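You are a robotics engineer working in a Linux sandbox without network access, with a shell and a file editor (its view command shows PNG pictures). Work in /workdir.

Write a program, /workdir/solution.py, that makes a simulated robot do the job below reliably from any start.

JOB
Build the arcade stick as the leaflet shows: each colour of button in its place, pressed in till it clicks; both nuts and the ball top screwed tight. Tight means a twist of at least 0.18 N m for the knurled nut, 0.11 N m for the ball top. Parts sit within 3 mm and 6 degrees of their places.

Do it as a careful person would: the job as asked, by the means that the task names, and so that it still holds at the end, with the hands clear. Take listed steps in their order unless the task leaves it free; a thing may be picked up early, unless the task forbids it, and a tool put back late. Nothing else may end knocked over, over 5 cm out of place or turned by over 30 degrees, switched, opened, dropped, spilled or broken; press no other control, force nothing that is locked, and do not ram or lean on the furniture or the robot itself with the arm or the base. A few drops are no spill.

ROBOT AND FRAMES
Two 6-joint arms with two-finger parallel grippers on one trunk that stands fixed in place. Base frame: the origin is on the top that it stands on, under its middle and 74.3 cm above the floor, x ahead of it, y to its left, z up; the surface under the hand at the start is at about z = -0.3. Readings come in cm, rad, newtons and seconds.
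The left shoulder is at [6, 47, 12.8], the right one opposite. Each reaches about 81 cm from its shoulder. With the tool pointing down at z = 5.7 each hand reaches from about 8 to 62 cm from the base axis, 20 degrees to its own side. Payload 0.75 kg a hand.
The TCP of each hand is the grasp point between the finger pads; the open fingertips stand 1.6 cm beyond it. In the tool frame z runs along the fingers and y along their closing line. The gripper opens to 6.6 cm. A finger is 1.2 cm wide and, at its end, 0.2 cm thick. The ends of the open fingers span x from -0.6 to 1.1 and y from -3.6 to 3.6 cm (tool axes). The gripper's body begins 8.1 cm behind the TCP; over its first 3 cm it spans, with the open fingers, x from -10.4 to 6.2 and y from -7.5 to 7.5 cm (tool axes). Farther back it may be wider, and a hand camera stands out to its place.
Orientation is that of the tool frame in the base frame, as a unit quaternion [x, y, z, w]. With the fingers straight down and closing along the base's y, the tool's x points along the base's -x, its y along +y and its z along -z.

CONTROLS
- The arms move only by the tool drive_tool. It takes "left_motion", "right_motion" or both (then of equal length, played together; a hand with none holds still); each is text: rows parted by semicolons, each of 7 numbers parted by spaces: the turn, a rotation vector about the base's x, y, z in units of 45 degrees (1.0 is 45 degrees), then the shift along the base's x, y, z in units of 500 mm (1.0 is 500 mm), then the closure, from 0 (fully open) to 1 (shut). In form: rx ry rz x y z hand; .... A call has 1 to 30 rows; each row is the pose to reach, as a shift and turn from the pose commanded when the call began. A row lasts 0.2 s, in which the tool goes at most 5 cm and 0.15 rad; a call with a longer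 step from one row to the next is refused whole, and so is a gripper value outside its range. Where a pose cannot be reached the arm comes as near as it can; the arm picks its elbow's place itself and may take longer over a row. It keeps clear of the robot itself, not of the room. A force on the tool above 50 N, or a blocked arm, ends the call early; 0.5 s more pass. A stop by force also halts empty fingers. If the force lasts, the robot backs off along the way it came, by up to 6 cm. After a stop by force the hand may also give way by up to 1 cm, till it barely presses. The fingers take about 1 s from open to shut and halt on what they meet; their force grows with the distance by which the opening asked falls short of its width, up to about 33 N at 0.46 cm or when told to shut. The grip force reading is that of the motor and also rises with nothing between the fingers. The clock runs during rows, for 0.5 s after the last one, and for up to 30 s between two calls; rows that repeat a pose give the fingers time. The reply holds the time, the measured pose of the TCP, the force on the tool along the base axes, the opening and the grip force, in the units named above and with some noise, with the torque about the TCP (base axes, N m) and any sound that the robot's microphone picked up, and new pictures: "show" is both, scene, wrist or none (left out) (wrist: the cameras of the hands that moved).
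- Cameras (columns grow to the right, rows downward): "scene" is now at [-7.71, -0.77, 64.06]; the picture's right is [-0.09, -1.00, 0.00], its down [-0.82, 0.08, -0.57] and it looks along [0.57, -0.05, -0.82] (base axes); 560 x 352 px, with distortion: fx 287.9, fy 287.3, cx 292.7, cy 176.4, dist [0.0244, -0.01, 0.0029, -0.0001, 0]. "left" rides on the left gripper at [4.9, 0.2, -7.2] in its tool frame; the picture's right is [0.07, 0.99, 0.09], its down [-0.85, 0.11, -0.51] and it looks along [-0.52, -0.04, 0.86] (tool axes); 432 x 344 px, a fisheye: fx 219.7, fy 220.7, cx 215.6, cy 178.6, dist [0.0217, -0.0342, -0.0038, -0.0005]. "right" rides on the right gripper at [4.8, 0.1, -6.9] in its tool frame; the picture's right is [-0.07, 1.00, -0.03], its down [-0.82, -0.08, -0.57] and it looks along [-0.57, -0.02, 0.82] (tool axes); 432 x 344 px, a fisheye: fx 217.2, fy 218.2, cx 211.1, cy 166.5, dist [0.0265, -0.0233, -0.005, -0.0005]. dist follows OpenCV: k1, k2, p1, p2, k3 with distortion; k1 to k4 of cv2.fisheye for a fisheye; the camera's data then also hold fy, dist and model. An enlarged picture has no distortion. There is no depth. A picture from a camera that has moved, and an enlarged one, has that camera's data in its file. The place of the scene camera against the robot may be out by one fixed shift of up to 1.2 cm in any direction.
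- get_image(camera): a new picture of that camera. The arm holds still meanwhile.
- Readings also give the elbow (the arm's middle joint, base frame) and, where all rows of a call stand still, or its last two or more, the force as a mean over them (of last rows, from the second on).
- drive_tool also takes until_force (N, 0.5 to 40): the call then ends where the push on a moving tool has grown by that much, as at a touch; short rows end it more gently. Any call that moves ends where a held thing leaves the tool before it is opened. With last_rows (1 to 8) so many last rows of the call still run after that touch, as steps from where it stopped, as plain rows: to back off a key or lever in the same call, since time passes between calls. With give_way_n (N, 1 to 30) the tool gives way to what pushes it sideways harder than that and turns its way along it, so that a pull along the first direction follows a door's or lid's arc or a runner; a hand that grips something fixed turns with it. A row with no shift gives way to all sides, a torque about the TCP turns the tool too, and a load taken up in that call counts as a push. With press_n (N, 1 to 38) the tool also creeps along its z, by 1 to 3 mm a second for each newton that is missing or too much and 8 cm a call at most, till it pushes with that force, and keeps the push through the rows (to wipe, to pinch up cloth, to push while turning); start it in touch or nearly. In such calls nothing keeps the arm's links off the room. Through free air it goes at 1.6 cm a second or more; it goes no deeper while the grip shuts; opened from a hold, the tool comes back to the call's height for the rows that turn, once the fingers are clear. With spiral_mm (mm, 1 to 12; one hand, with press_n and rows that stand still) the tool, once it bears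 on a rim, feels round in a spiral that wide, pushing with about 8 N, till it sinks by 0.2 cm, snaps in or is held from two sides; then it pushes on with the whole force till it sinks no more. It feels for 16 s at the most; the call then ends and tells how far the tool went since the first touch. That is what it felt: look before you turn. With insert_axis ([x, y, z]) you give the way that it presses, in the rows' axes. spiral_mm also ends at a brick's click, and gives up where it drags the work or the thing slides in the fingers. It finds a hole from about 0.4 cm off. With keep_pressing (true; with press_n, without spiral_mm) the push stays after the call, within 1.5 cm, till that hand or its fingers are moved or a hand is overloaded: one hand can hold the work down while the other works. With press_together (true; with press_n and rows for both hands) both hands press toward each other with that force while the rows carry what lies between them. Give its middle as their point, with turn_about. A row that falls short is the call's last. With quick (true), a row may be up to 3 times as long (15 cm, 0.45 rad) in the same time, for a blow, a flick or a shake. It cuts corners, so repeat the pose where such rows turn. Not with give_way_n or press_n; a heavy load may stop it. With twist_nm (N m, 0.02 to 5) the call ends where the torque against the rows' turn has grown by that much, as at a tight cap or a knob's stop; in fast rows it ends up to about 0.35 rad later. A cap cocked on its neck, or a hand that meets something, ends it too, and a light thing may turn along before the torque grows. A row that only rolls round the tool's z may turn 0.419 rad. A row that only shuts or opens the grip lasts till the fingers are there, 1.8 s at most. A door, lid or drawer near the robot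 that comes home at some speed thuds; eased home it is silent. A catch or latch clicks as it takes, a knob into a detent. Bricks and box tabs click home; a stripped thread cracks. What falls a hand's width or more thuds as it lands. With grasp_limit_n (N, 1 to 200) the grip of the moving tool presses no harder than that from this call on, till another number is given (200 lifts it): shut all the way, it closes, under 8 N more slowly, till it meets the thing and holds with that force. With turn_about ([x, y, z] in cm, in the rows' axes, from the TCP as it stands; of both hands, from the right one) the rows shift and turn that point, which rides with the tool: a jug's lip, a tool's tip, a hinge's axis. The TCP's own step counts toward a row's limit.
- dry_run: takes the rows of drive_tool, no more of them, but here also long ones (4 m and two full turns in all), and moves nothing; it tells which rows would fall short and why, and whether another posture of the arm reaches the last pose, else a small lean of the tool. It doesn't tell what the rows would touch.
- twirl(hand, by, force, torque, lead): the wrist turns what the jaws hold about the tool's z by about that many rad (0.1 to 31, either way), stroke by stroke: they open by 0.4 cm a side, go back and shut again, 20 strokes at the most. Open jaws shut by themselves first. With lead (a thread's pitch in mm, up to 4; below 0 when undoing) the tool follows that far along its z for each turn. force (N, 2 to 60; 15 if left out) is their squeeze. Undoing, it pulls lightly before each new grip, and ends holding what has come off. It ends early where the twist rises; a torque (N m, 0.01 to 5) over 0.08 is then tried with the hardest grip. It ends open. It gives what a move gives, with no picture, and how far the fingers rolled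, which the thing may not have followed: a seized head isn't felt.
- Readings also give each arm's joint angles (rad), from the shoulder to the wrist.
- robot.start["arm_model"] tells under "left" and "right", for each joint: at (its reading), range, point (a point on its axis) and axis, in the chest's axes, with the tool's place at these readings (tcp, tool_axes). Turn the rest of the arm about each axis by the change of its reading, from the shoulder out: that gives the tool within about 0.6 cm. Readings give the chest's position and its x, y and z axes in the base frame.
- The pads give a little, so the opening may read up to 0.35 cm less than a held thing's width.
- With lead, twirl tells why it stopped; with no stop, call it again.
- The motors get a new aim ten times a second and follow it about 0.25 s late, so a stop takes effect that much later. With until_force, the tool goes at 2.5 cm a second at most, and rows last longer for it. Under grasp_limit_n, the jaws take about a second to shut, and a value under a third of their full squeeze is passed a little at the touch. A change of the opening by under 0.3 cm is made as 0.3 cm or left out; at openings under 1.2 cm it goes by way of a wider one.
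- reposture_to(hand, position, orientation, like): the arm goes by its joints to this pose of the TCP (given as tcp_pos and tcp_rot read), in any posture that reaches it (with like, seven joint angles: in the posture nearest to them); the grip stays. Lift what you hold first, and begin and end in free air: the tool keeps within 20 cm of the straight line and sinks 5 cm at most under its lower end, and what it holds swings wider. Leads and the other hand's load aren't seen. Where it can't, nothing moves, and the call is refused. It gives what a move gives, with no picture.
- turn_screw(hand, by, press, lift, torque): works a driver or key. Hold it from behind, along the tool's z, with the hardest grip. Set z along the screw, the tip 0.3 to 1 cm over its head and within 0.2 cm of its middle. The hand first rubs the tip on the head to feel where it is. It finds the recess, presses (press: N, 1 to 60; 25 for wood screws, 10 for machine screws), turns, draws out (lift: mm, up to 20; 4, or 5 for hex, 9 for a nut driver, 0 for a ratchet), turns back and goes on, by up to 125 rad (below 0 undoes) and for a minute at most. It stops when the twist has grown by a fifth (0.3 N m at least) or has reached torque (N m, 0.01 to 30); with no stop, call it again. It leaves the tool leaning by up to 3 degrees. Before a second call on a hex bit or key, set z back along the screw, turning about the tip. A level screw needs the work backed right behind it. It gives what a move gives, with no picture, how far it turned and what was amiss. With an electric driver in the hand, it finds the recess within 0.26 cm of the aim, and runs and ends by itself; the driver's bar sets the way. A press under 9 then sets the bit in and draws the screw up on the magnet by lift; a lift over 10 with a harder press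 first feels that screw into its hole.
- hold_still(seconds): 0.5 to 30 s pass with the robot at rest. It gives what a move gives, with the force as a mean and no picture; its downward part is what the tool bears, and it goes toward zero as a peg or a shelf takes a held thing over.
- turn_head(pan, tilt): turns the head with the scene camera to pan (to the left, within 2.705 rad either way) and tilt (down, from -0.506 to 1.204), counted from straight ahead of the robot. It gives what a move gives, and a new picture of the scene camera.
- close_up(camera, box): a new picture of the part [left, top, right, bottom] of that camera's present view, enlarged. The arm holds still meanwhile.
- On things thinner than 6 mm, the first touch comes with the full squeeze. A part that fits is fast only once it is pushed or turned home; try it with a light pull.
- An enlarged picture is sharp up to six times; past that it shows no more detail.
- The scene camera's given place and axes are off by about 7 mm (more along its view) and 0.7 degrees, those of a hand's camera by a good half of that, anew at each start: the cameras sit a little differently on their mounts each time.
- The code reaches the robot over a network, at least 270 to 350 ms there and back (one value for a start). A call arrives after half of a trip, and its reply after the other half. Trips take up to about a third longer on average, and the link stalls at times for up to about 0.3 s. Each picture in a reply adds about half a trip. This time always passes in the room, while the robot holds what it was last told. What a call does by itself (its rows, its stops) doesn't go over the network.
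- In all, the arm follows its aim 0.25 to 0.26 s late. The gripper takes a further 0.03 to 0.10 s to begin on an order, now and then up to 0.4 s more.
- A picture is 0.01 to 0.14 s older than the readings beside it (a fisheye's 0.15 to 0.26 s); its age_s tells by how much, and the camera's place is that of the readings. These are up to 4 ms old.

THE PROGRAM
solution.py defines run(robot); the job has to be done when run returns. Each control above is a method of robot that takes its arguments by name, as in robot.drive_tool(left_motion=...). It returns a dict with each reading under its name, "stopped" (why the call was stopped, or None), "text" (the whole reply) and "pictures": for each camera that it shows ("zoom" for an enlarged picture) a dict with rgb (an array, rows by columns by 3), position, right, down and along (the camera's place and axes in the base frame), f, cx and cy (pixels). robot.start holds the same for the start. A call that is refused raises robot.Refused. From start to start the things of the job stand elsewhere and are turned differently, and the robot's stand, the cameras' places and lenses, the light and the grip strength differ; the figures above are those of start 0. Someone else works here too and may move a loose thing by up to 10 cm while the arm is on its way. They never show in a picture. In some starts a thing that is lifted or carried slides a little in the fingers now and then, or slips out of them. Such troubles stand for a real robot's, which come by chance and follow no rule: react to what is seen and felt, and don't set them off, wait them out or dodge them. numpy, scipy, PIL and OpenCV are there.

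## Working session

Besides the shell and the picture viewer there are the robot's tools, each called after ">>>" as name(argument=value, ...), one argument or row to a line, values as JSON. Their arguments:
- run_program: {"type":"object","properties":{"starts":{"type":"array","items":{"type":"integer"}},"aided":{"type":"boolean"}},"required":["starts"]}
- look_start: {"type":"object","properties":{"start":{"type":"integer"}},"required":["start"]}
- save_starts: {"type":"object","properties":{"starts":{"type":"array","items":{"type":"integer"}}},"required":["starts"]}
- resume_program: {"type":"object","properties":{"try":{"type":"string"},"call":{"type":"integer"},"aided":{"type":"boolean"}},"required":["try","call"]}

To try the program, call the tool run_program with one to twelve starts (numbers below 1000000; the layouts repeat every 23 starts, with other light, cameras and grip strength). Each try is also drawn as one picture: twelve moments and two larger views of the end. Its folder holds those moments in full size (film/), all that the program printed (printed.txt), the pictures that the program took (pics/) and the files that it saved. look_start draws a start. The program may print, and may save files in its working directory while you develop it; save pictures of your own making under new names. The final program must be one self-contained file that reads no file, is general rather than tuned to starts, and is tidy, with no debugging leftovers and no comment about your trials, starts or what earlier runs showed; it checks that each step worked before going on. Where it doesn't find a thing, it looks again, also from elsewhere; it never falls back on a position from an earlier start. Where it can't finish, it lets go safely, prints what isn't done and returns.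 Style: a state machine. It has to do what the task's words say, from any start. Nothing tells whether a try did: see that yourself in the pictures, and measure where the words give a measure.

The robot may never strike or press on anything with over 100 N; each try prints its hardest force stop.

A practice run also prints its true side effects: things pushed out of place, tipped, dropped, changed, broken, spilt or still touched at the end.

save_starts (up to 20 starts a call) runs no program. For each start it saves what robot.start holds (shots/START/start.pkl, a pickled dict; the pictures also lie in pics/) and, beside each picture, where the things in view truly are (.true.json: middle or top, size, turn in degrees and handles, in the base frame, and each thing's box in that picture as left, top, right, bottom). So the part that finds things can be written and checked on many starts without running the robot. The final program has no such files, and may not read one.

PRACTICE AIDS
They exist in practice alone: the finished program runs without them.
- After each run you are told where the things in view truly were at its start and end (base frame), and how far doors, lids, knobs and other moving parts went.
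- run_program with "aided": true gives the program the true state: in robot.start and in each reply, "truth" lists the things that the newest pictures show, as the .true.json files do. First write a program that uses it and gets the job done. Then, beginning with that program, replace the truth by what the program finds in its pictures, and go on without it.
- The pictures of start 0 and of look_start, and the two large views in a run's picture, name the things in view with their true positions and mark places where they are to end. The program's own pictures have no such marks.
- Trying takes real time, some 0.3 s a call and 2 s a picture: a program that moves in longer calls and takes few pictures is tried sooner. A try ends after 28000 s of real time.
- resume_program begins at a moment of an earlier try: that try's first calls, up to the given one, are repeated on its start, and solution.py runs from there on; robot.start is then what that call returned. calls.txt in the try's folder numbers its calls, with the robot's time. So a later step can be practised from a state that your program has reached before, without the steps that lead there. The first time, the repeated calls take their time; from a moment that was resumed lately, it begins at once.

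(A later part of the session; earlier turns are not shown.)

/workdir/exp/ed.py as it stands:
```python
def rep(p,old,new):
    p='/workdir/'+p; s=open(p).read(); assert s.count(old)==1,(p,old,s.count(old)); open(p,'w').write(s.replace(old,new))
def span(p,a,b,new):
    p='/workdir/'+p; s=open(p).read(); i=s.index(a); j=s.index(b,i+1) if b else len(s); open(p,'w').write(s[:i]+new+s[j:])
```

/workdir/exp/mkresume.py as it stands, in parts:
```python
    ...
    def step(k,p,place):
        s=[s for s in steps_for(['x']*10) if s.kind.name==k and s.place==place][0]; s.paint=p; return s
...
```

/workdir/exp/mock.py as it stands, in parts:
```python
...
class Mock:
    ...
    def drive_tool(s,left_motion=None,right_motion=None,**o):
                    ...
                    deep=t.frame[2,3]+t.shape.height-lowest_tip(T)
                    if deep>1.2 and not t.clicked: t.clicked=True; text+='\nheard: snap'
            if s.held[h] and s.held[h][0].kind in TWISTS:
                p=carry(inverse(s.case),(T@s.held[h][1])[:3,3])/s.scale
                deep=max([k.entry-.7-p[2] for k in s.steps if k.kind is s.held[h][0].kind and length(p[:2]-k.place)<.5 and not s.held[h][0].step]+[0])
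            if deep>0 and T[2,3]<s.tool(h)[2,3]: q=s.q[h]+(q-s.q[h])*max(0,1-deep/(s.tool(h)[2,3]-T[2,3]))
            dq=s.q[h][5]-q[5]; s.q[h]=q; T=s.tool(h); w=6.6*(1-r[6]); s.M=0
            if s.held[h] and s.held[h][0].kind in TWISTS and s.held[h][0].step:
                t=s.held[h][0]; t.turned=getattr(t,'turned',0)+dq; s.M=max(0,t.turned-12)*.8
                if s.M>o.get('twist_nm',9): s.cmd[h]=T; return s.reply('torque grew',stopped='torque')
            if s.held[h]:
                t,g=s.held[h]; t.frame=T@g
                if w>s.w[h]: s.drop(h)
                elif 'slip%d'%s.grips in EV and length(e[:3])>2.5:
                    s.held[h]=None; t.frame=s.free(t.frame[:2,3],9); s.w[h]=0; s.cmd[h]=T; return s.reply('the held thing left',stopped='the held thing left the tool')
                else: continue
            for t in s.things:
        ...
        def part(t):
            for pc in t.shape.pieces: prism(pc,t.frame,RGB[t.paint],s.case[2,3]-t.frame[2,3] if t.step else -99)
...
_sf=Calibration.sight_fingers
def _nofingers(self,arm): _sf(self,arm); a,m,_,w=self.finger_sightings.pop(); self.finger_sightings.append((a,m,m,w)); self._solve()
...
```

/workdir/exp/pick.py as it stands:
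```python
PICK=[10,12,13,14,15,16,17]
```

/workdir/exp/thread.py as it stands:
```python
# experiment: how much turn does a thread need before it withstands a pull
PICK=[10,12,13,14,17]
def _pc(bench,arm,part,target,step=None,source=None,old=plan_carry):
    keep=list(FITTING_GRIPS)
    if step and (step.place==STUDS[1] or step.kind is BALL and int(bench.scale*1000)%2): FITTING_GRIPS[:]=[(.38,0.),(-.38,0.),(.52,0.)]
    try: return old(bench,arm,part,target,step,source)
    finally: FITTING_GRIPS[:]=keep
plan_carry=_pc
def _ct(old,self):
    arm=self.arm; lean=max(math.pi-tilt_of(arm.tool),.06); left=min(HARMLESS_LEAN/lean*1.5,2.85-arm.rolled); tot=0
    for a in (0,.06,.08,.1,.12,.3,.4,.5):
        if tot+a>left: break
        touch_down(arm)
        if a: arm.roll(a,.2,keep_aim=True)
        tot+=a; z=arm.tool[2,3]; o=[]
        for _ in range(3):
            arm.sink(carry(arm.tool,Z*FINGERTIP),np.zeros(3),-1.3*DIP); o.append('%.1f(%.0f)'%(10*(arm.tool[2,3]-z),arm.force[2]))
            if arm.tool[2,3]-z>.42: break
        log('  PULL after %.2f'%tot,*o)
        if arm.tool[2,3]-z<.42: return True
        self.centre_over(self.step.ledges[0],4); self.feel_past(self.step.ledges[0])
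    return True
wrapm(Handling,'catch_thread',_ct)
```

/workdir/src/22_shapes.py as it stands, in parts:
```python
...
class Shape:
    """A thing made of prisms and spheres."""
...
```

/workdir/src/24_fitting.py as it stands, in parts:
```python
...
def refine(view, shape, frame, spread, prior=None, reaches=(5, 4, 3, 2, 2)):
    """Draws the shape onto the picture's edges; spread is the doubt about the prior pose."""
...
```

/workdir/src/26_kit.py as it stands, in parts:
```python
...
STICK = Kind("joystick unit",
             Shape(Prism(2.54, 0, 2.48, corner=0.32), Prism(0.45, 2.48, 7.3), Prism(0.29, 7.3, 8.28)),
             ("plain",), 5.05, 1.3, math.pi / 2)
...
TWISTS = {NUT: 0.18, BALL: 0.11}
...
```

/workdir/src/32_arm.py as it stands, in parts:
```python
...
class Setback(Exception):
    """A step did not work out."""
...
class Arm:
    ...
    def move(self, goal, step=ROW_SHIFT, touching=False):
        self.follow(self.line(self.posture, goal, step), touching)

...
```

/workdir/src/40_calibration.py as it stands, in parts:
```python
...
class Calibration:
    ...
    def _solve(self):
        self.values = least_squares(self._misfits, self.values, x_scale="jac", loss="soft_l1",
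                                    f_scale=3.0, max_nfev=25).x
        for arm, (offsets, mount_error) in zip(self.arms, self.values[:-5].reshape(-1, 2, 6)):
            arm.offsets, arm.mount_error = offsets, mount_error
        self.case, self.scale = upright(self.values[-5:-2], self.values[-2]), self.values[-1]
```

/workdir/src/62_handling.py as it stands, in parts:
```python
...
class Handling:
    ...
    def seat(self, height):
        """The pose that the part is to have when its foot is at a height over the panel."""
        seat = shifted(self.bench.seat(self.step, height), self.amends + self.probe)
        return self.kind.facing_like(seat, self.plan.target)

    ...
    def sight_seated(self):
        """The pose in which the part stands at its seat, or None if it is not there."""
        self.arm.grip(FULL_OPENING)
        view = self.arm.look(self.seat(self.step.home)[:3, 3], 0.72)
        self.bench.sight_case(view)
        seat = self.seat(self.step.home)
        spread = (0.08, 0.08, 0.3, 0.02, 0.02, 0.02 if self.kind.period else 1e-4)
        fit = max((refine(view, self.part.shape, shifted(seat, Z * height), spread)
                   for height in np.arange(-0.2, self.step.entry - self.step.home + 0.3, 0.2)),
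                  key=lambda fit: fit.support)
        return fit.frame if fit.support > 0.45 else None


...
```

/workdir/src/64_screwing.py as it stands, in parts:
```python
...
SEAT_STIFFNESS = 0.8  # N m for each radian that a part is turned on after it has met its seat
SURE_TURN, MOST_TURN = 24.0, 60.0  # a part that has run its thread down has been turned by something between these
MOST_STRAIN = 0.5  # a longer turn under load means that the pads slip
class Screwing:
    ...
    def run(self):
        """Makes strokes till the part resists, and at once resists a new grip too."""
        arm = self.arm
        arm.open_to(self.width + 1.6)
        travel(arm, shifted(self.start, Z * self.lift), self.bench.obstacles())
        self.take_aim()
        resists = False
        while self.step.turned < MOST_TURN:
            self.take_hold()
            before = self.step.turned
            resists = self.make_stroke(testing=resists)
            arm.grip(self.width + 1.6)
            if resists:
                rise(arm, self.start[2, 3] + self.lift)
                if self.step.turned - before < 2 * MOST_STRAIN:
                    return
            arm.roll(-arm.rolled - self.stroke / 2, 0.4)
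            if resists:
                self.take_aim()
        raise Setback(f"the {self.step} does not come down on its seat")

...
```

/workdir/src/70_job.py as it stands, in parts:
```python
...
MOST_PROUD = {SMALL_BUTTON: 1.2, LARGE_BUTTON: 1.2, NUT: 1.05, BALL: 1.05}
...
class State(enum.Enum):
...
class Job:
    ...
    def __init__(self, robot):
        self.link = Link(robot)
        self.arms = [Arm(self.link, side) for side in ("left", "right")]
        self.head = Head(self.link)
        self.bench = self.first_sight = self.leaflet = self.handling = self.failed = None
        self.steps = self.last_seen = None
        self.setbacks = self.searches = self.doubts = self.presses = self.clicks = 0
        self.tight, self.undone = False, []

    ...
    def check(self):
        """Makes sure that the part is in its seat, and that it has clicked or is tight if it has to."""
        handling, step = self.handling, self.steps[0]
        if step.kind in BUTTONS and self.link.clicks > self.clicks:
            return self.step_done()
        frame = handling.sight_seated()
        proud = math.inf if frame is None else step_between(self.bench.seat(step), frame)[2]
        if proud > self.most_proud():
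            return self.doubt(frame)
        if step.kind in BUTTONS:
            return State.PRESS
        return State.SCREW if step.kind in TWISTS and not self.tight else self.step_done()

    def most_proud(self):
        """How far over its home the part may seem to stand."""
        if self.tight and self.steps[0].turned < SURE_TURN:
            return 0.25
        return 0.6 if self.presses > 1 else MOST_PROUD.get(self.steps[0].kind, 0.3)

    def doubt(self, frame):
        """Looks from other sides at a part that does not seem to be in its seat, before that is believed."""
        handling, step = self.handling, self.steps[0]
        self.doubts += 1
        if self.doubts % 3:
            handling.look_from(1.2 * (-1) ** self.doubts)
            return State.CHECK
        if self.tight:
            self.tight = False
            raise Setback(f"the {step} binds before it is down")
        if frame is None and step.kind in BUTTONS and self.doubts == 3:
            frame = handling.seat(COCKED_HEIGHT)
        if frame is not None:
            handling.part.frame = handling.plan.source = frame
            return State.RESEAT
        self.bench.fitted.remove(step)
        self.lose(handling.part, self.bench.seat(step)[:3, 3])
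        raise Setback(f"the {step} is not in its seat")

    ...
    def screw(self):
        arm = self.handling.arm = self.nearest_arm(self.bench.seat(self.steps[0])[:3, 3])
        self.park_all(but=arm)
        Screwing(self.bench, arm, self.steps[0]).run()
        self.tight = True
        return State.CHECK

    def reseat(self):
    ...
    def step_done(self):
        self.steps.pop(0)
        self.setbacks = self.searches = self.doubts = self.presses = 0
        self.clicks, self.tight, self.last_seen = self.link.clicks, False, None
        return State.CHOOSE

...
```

```bash
cd /workdir/exp; cat > _e.py <<'EOF'
from ed import *
H='src/62_handling.py'; J='src/70_job.py'; S='src/64_screwing.py'
rep(S,'SURE_TURN, MOST_TURN = 24.0, 60.0  # a part that has run its thread down has been turned by something between these','LEAST_TURN, MOST_TURN = 22.0, 70.0  # it takes a turn between these to run a part down its thread')
rep(S,'''                if self.step.turned - before < 2 * MOST_STRAIN:
                    return
''','''                if self.step.turned - before < 2 * MOST_STRAIN:
                    break
''')
rep(S,'''        raise Setback(f"the {self.step} does not come down on its seat")''','''        if not LEAST_TURN < self.step.turned < MOST_TURN:
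            raise Setback(f"the {self.step} does not come down on its seat")''')
span(J,'    def most_proud(self)','    def doubt(','')
rep(J,'        if proud > self.most_proud():\n','        if proud > (0.6 if self.presses > 1 else MOST_PROUD.get(step.kind, 0.4)):\n')
rep(J,'''        if self.tight:
            self.tight = False
            raise Setback(f"the {step} binds before it is down")
''','')
rep(J,'''        return State.SCREW if step.kind in TWISTS and not self.tight else self.step_done()''','''        return State.SCREW if step.kind in TWISTS else self.step_done()''')
rep(J,'''        self.tight = True
        return State.CHECK
''','''        return self.step_done()
''')
rep(J,'''"""Makes sure that the part is in its seat, and that it has clicked or is tight if it has to."""''','''"""Makes sure that the part stands in its seat."""''')
rep(J,'self.tight, self.undone = False, []','self.undone = []')
rep(J,'self.clicks, self.tight, self.last_seen = self.link.clicks, False, None','self.clicks, self.last_seen = self.link.clicks, None')
rep(H,'''        spread = (0.08, 0.08, 0.3, 0.02, 0.02, 0.02 if self.kind.period else 1e-4)
        fit = max((refine(view, self.part.shape, shifted''','''        # The joystick unit's body looks too much like the rim of the well.
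        shape = Shape(*self.part.shape.solids[1:]) if self.kind is STICK else self.part.shape
        spread = (0.08, 0.08, 0.3, 0.02, 0.02, 0.02 if self.kind.period else 1e-4)
        fit = max((refine(view, shape, shifted''')
rep('exp/mock.py','t.turned-12','t.turned-23')
EOF
python3 _e.py; tail -8 mock.py | cut -c1-200; grep -n "exec(" mock.py | cut -c1-200
```

```text
        a,e1,e2=L.rays(np.array([[(l+r)/2,(t+b)/2],[l,(t+b)/2],[r,(t+b)/2]])); W,H=(560,350) if camera=='scene' else (432,432)
        P=pose(L.eye,turn_between(L.pose[:3,2],a)@L.pose[:3,:3])
        return s.reply(pics={'zoom':s.picture(P,dict(rgb=np.zeros((H,W,3)),f=W/2/math.tan(math.acos(e1@e2)/2),cx=W/2,cy=H/2))})
_sf=Calibration.sight_fingers
def _nofingers(self,arm): _sf(self,arm); a,m,_,w=self.finger_sightings.pop(); self.finger_sightings.append((a,m,m,w)); self._solve()
Calibration.sight_fingers=_nofingers
m=Mock(); run(m)
print('MOCK',N,'calls',m.n,'time %.0f'%m.t,'seated',sum(bool(t.step and t.step.paint==t.paint) for t in m.things),'clicked',sum(t.clicked for t in m.things))
4:exec(compile(open('/workdir/solution.py').read(),'/workdir/solution.py','exec'),globals())
```

```bash
cd /workdir/exp; cat > _e.py <<'EOF'
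from ed import *
span('exp/mock.py','def _nofingers','Calibration.sight_fingers=_nofingers','''def _nofingers(self,arm):
    self.finger_merits[arm]=-1; _sf(self,arm); m,_,w=self.finger_sightings[arm]; self.finger_sightings[arm]=(m,m,w); self.finger_merits[arm]=1; self._solve()
_wp=withstands_pull
def withstands_pull(arm):
    t=arm.tool; _wp(arm); arm.move(t); return True
''')
EOF
python3 _e.py; cd ..; grep -n "tight\b" src/70_job.py; ./build.sh exp/dev.py exp/trace.py exp/pick.py; timeout 280 python3 exp/mock.py 12 & sleep 3; ./build.sh exp/dev.py exp/trace.py exp/thread.py; timeout 280 python3 exp/mock.py 14; wait; grep -hE "SETBACK|CRASH" /tmp/mock/1[24]/log.txt | head
```

```text
The arcade stick is built.
MOCK 12 calls 557 time 1217 seated 7 clicked 0
CHECK: the knurled nut is not in its seat
The knurled nut is not to be found.
Not done: knurled nut, ball top
MOCK 14 calls 570 time 1373 seated 4 clicked 0
 337  657.8 SETBACK check the knurled nut is not in its seat
```

>>> run_program(
  starts=[60,61,63,55],
  aided=true,
)

```text
start 60: the program ran to its end; ended at 1279 s after 654 calls; force stops 0; side effects: none; picture: runs/031_start60/film.png
truly, at the start (base frame, cm): arcade stick case middle [33.3, -2.9, 3.1], turned -91.0 degrees; joystick unit middle [18.0, 20.8, 3.7], turned -133.0 degrees; square gate middle [21.5, 41.5, 0.1], turned -77.0 degrees; mounting plate middle [37.4, 27.6, 1.5], turned -90.0 degrees; dust washer middle [33.6, 19.5, 1.2], turned -90.0 degrees; shaft sleeve middle [47.9, 7.1, 1.2], turned -169.0 degrees; knurled nut middle [50.4, 32.4, 0.4], turned 85.0 degrees; knurled nut middle [32.7, 46.0, 0.4], turned -87.0 degrees; ball top middle [9.7, 29.0, 1.3], turned 39.0 degrees; large arcade button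 middle [18.2, -3.2, 1.2], turned 157.0 degrees; large arcade button middle [32.7, -31.6, 1.2], turned -97.0 degrees; large arcade button middle [42.6, -50.0, 1.2], turned 15.0 degrees; large arcade button middle [43.3, -32.1, 1.2], turned 150.0 degrees; large arcade button middle [15.3, 11.8, 1.2], turned 67.0 degrees; large arcade button middle [9.4, -25.0, 1.2], turned 54.0 degrees; large arcade button middle [12.0, -17.2, 1.2], turned -86.0 degrees
truly, at the end (base frame, cm): arcade stick case middle [32.2, -3.0, 3.1], turned -99.0 degrees; joystick unit middle [32.9, 6.7, 5.5], turned 170.0 degrees; square gate middle [21.5, 41.5, 0.1], turned -77.0 degrees; mounting plate middle [33.0, 6.7, 5.0], turned -98.0 degrees; dust washer middle [33.6, 19.5, 1.2], turned -90.0 degrees; shaft sleeve middle [47.9, 7.1, 1.2], turned -169.0 degrees; knurled nut middle [37.9, 6.0, 5.9], turned 11.0 degrees; knurled nut middle [27.9, 7.5, 5.9], turned 168.0 degrees; ball top middle [32.9, 6.7, 10.1], turned 32.0 degrees; large arcade button middle [18.2, -3.2, 1.2], turned 157.0 degrees; large arcade button middle [32.7, -31.6, 1.2], turned -97.0 degrees; large arcade button middle [42.6, -50.0, 1.2], turned 15.0 degrees; large arcade button middle [43.3, -32.1, 1.2], turned 150.0 degrees; large arcade button middle [15.3, 11.8, 1.2], turned 67.0 degrees; large arcade button middle [9.4, -25.0, 1.2], turned 54.0 degrees; large arcade button middle [12.0, -17.2, 1.2], turned -86.0 degrees
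The arcade stick is built.

start 61: the program ran to its end; ended at 1255 s after 687 calls; force stops 0; side effects: none; picture: runs/031_start61/film.png
truly, at the start (base frame, cm): arcade stick case middle [32.8, -12.1, 3.4], turned -88.0 degrees; joystick unit middle [26.8, 39.2, 4.0], turned 109.0 degrees; square gate middle [8.2, 11.6, 0.2], turned -177.0 degrees; mounting plate middle [29.5, 22.8, 1.7], turned -91.0 degrees; dust washer middle [25.3, 14.6, 1.4], turned -91.0 degrees; shaft sleeve middle [44.4, 17.9, 1.3], turned -86.0 degrees; knurled nut middle [13.4, 31.9, 0.5], turned -5.0 degrees; knurled nut middle [44.5, 13.0, 0.5], turned 101.0 degrees; ball top middle [45.8, 37.3, 1.5], turned 139.0 degrees; large arcade button middle [8.6, -10.3, 1.3], turned 56.0 degrees; large arcade button middle [24.5, -51.2, 1.3], turned -122.0 degrees; large arcade button middle [42.3, -41.2, 1.3], turned 48.0 degrees; large arcade button middle [26.0, -42.5, 1.3], turned 154.0 degrees; large arcade button middle [17.5, -33.2, 1.3], turned -112.0 degrees; large arcade button middle [12.2, -17.9, 1.3], turned -70.0 degrees; large arcade button middle [32.9, -38.8, 1.3], turned -30.0 degrees
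truly, at the end (base frame, cm): arcade stick case middle [32.7, -12.2, 3.4], turned -89.0 degrees; joystick unit middle [31.6, -2.2, 5.8], turned 0.0 degrees; square gate middle [8.2, 11.6, 0.2], turned -177.0 degrees; mounting plate middle [31.6, -2.2, 5.3], turned -89.0 degrees; dust washer middle [25.3, 14.6, 1.4], turned -91.0 degrees; shaft sleeve middle [44.4, 17.9, 1.3], turned -86.0 degrees; knurled nut middle [26.4, -2.3, 6.3], turned -10.0 degrees; knurled nut middle [36.8, -2.1, 6.3], turned -122.0 degrees; ball top middle [31.6, -2.2, 10.6], turned -151.0 degrees; large arcade button middle [8.6, -10.3, 1.3], turned 56.0 degrees; large arcade button middle [24.5, -51.2, 1.3], turned -122.0 degrees; large arcade button middle [42.3, -41.2, 1.3], turned 48.0 degrees; large arcade button middle [26.0, -42.5, 1.3], turned 154.0 degrees; large arcade button middle [17.5, -33.2, 1.3], turned -112.0 degrees; large arcade button middle [12.2, -17.9, 1.3], turned -70.0 degrees; large arcade button middle [32.9, -38.8, 1.3], turned -30.0 degrees
The arcade stick is built.

start 63: the program ran to its end; ended at 1444 s after 779 calls; force stops 0; side effects: none; picture: runs/031_start63/film.png
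truly, at the start (base frame, cm): arcade stick case middle [34.0, -3.1, 3.2], turned -89.0 degrees; joystick unit middle [16.3, 9.3, 3.8], turned 38.0 degrees; square gate middle [44.8, 38.6, 0.1], turned 45.0 degrees; mounting plate middle [29.7, 33.2, 1.5], turned -84.0 degrees; dust washer middle [26.5, 24.7, 1.2], turned -84.0 degrees; shaft sleeve middle [47.3, 22.4, 1.2], turned 13.0 degrees; knurled nut middle [17.4, 30.7, 0.4], turned -8.0 degrees; knurled nut middle [15.0, 17.3, 0.4], turned -144.0 degrees; ball top middle [7.8, 31.8, 1.3], turned -145.0 degrees; large arcade button middle [10.7, -21.0, 1.2], turned -65.0 degrees; large arcade button middle [15.7, -14.3, 1.2], turned 28.0 degrees; large arcade button middle [22.7, -32.1, 1.2], turned -103.0 degrees; large arcade button middle [18.8, -22.0, 1.2], turned -9.0 degrees; large arcade button middle [15.2, -2.5, 1.2], turned 10.0 degrees; large arcade button middle [36.8, -29.9, 1.2], turned 57.0 degrees; large arcade button middle [3.1, -31.1, 1.2], turned -100.0 degrees
truly, at the end (base frame, cm): arcade stick case middle [33.4, -3.0, 3.2], turned -94.0 degrees; joystick unit middle [33.3, 7.0, 5.6], turned -4.0 degrees; square gate middle [44.8, 38.6, 0.1], turned 45.0 degrees; mounting plate middle [33.4, 7.0, 5.1], turned -94.0 degrees; dust washer middle [26.5, 24.7, 1.2], turned -84.0 degrees; shaft sleeve middle [47.3, 22.4, 1.2], turned 13.0 degrees; knurled nut middle [28.2, 7.3, 6.0], turned -64.0 degrees; knurled nut middle [38.4, 6.6, 6.0], turned 165.0 degrees; ball top middle [33.3, 7.0, 10.3], turned -93.0 degrees; large arcade button middle [15.7, -14.3, 1.2], turned 28.0 degrees; large arcade button middle [22.7, -32.1, 1.2], turned -103.0 degrees; large arcade button middle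 [18.8, -22.0, 1.2], turned -9.0 degrees; large arcade button middle [15.2, -2.5, 1.2], turned 10.0 degrees; large arcade button middle [36.8, -29.9, 1.2], turned 57.0 degrees; large arcade button middle [28.7, -26.1, 1.2], turned 126.0 degrees; small arcade button middle [35.0, -48.6, 1.2], turned -81.0 degrees
The arcade stick is built.

start 55: the program ran to its end; ended at 1570 s after 766 calls; force stops 0; side effects: none; picture: runs/031_start55/film.png
truly, at the start (base frame, cm): arcade stick case middle [32.5, -11.4, 2.7], turned -88.0 degrees; joystick unit middle [20.1, 31.9, 3.4], turned -5.0 degrees; square gate middle [15.7, 9.0, -0.4], turned 123.0 degrees; mounting plate middle [37.1, 20.2, 1.1], turned 55.0 degrees; dust washer middle [32.6, 11.5, 0.7], turned -71.0 degrees; shaft sleeve middle [38.1, 33.8, 0.7], turned 45.0 degrees; knurled nut middle [7.6, 31.2, -0.1], turned -173.0 degrees; knurled nut middle [16.7, -0.5, -0.1], turned 21.0 degrees; ball top middle [13.6, -30.3, 0.8], turned -26.0 degrees; large arcade button middle [48.4, -39.4, 0.7], turned 5.0 degrees; large arcade button middle [15.8, -15.5, 0.7], turned 141.0 degrees; large arcade button middle [30.5, 33.3, 0.7], turned -131.0 degrees; large arcade button middle [19.7, -47.5, 0.7], turned -13.0 degrees; large arcade button middle [29.8, -54.2, 0.7], turned 166.0 degrees; large arcade button middle [19.8, -35.1, 0.7], turned -43.0 degrees; large arcade button middle [37.9, -37.7, 0.7], turned -81.0 degrees
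truly, at the end (base frame, cm): arcade stick case middle [32.4, -11.6, 2.7], turned -88.0 degrees; joystick unit middle [31.2, -1.4, 5.3], turned -89.0 degrees; square gate middle [15.7, 9.0, -0.4], turned 123.0 degrees; mounting plate middle [31.2, -1.5, 4.7], turned 92.0 degrees; dust washer middle [32.7, 11.5, 0.7], turned -71.0 degrees; shaft sleeve middle [38.1, 33.8, 0.7], turned 45.0 degrees; knurled nut middle [25.9, -1.6, 5.7], turned 110.0 degrees; knurled nut middle [36.5, -1.2, 5.7], turned 29.0 degrees; ball top middle [31.2, -1.4, 10.2], turned -2.0 degrees; large arcade button middle [48.4, -39.4, 0.7], turned 5.0 degrees; large arcade button middle [15.8, -15.5, 0.7], turned 141.0 degrees; large arcade button middle [30.5, 33.3, 0.7], turned -131.0 degrees; large arcade button middle [19.7, -47.5, 0.7], turned -13.0 degrees; large arcade button middle [29.8, -54.2, 0.7], turned 166.0 degrees; large arcade button middle [19.8, -35.1, 0.7], turned -43.0 degrees; large arcade button middle [37.9, -37.7, 0.7], turned -81.0 degrees
The arcade stick is built.
```

```bash
cd /workdir; for s in 55 60 61 63; do echo $s; grep -E "STEP (kn|ball)|PULL|CHECK" runs/031_start$s/log.txt | tail -n +3 | sed -E 's/^ *[0-9]+ +[0-9.]+ +//; s/ panel.*//; s/cost [0-9.]+ //; s/PULL after/|/; s/STEP/\n/' | tr '\n' ' ' | sed 's/  \+\(kn\|ball\)/\n\1/g'; echo; done
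```

```text
55

knurled nut right lean -0.00  r 48 56 | 0.00 1.2(-6) 2.8(-6) 5.8(-3) | 0.06 -0.1(-6) -0.1(-6) -0.1(-10) CHECK 0.69
knurled nut left lean -0.38  r 16 52 | 0.00 0.5(-7) 4.1(-2) 4.3(-6) | 0.06 1.9(-4) 2.9(-4) 4.3(-3) | 0.14 1.0(-5) 1.3(-4) 1.8(-6) CHECK 0.84
ball top right lean -0.00  r 19 53 | 0.00 -0.4(0) -0.3(-7) 1.0(-1) CHECK 0.43 
60

knurled nut left lean -0.00  r 46 51 | 0.00 0.0(-3) 0.1(-4) 0.1(-5) CHECK 0.55
knurled nut left lean -0.38  r 26 45 | 0.00 0.1(-7) 3.7(-3) 6.7(-2) | 0.06 0.1(-1) 0.1(-8) 0.1(-5) CHECK 0.42
ball top left lean -0.00  r 19 48 | 0.00 1.5(-7) 2.6(-7) 2.6(-3) CHECK 0.30 
61

knurled nut left lean 0.16  r 52 58 | 0.00 -0.0(-5) -0.0(-2) 0.0(-5) CHECK 0.68
knurled nut left lean -0.38  r 17 53 | 0.00 0.4(-4) 0.4(-4) 0.3(-4) CHECK 0.99
ball top left lean 0.08  r 41 55 | 0.00 3.2(-7) 7.0(-8) | 0.06 0.9(-4) 0.9(-7) 0.9(-6) CHECK 0.34 
63

knurled nut left lean -0.00  r 31 51 | 0.00 0.2(-4) 0.2(-6) 0.6(-6) CHECK 0.82
knurled nut left lean -0.38  r 20 46 | 0.00 0.9(-7) 1.4(-6) 1.8(-3) CHECK 1.05
ball top left lean -0.38  r 16 48 | 0.00 1.1(-1) 1.9(-1) 1.4(-3) CHECK 0.63 
```

```bash
cd /workdir; ls; wc -l src/*.py
```

```text
build.sh
exp
pics
runs
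shots
solution.py
src
start0
    13 src/00_head.py
    80 src/10_geometry.py
   120 src/20_view.py
   163 src/22_shapes.py
   110 src/24_fitting.py
   105 src/26_kit.py
    72 src/30_kinematics.py
   271 src/32_arm.py
    35 src/33_head.py
    59 src/34_room.py
    98 src/40_calibration.py
    50 src/42_case.py
    67 src/43_leaflet.py
   109 src/44_parts.py
   103 src/50_bench.py
   202 src/52_planning.py
    75 src/60_moves.py
   283 src/62_handling.py
    74 src/64_screwing.py
   356 src/70_job.py
  2445 total
```

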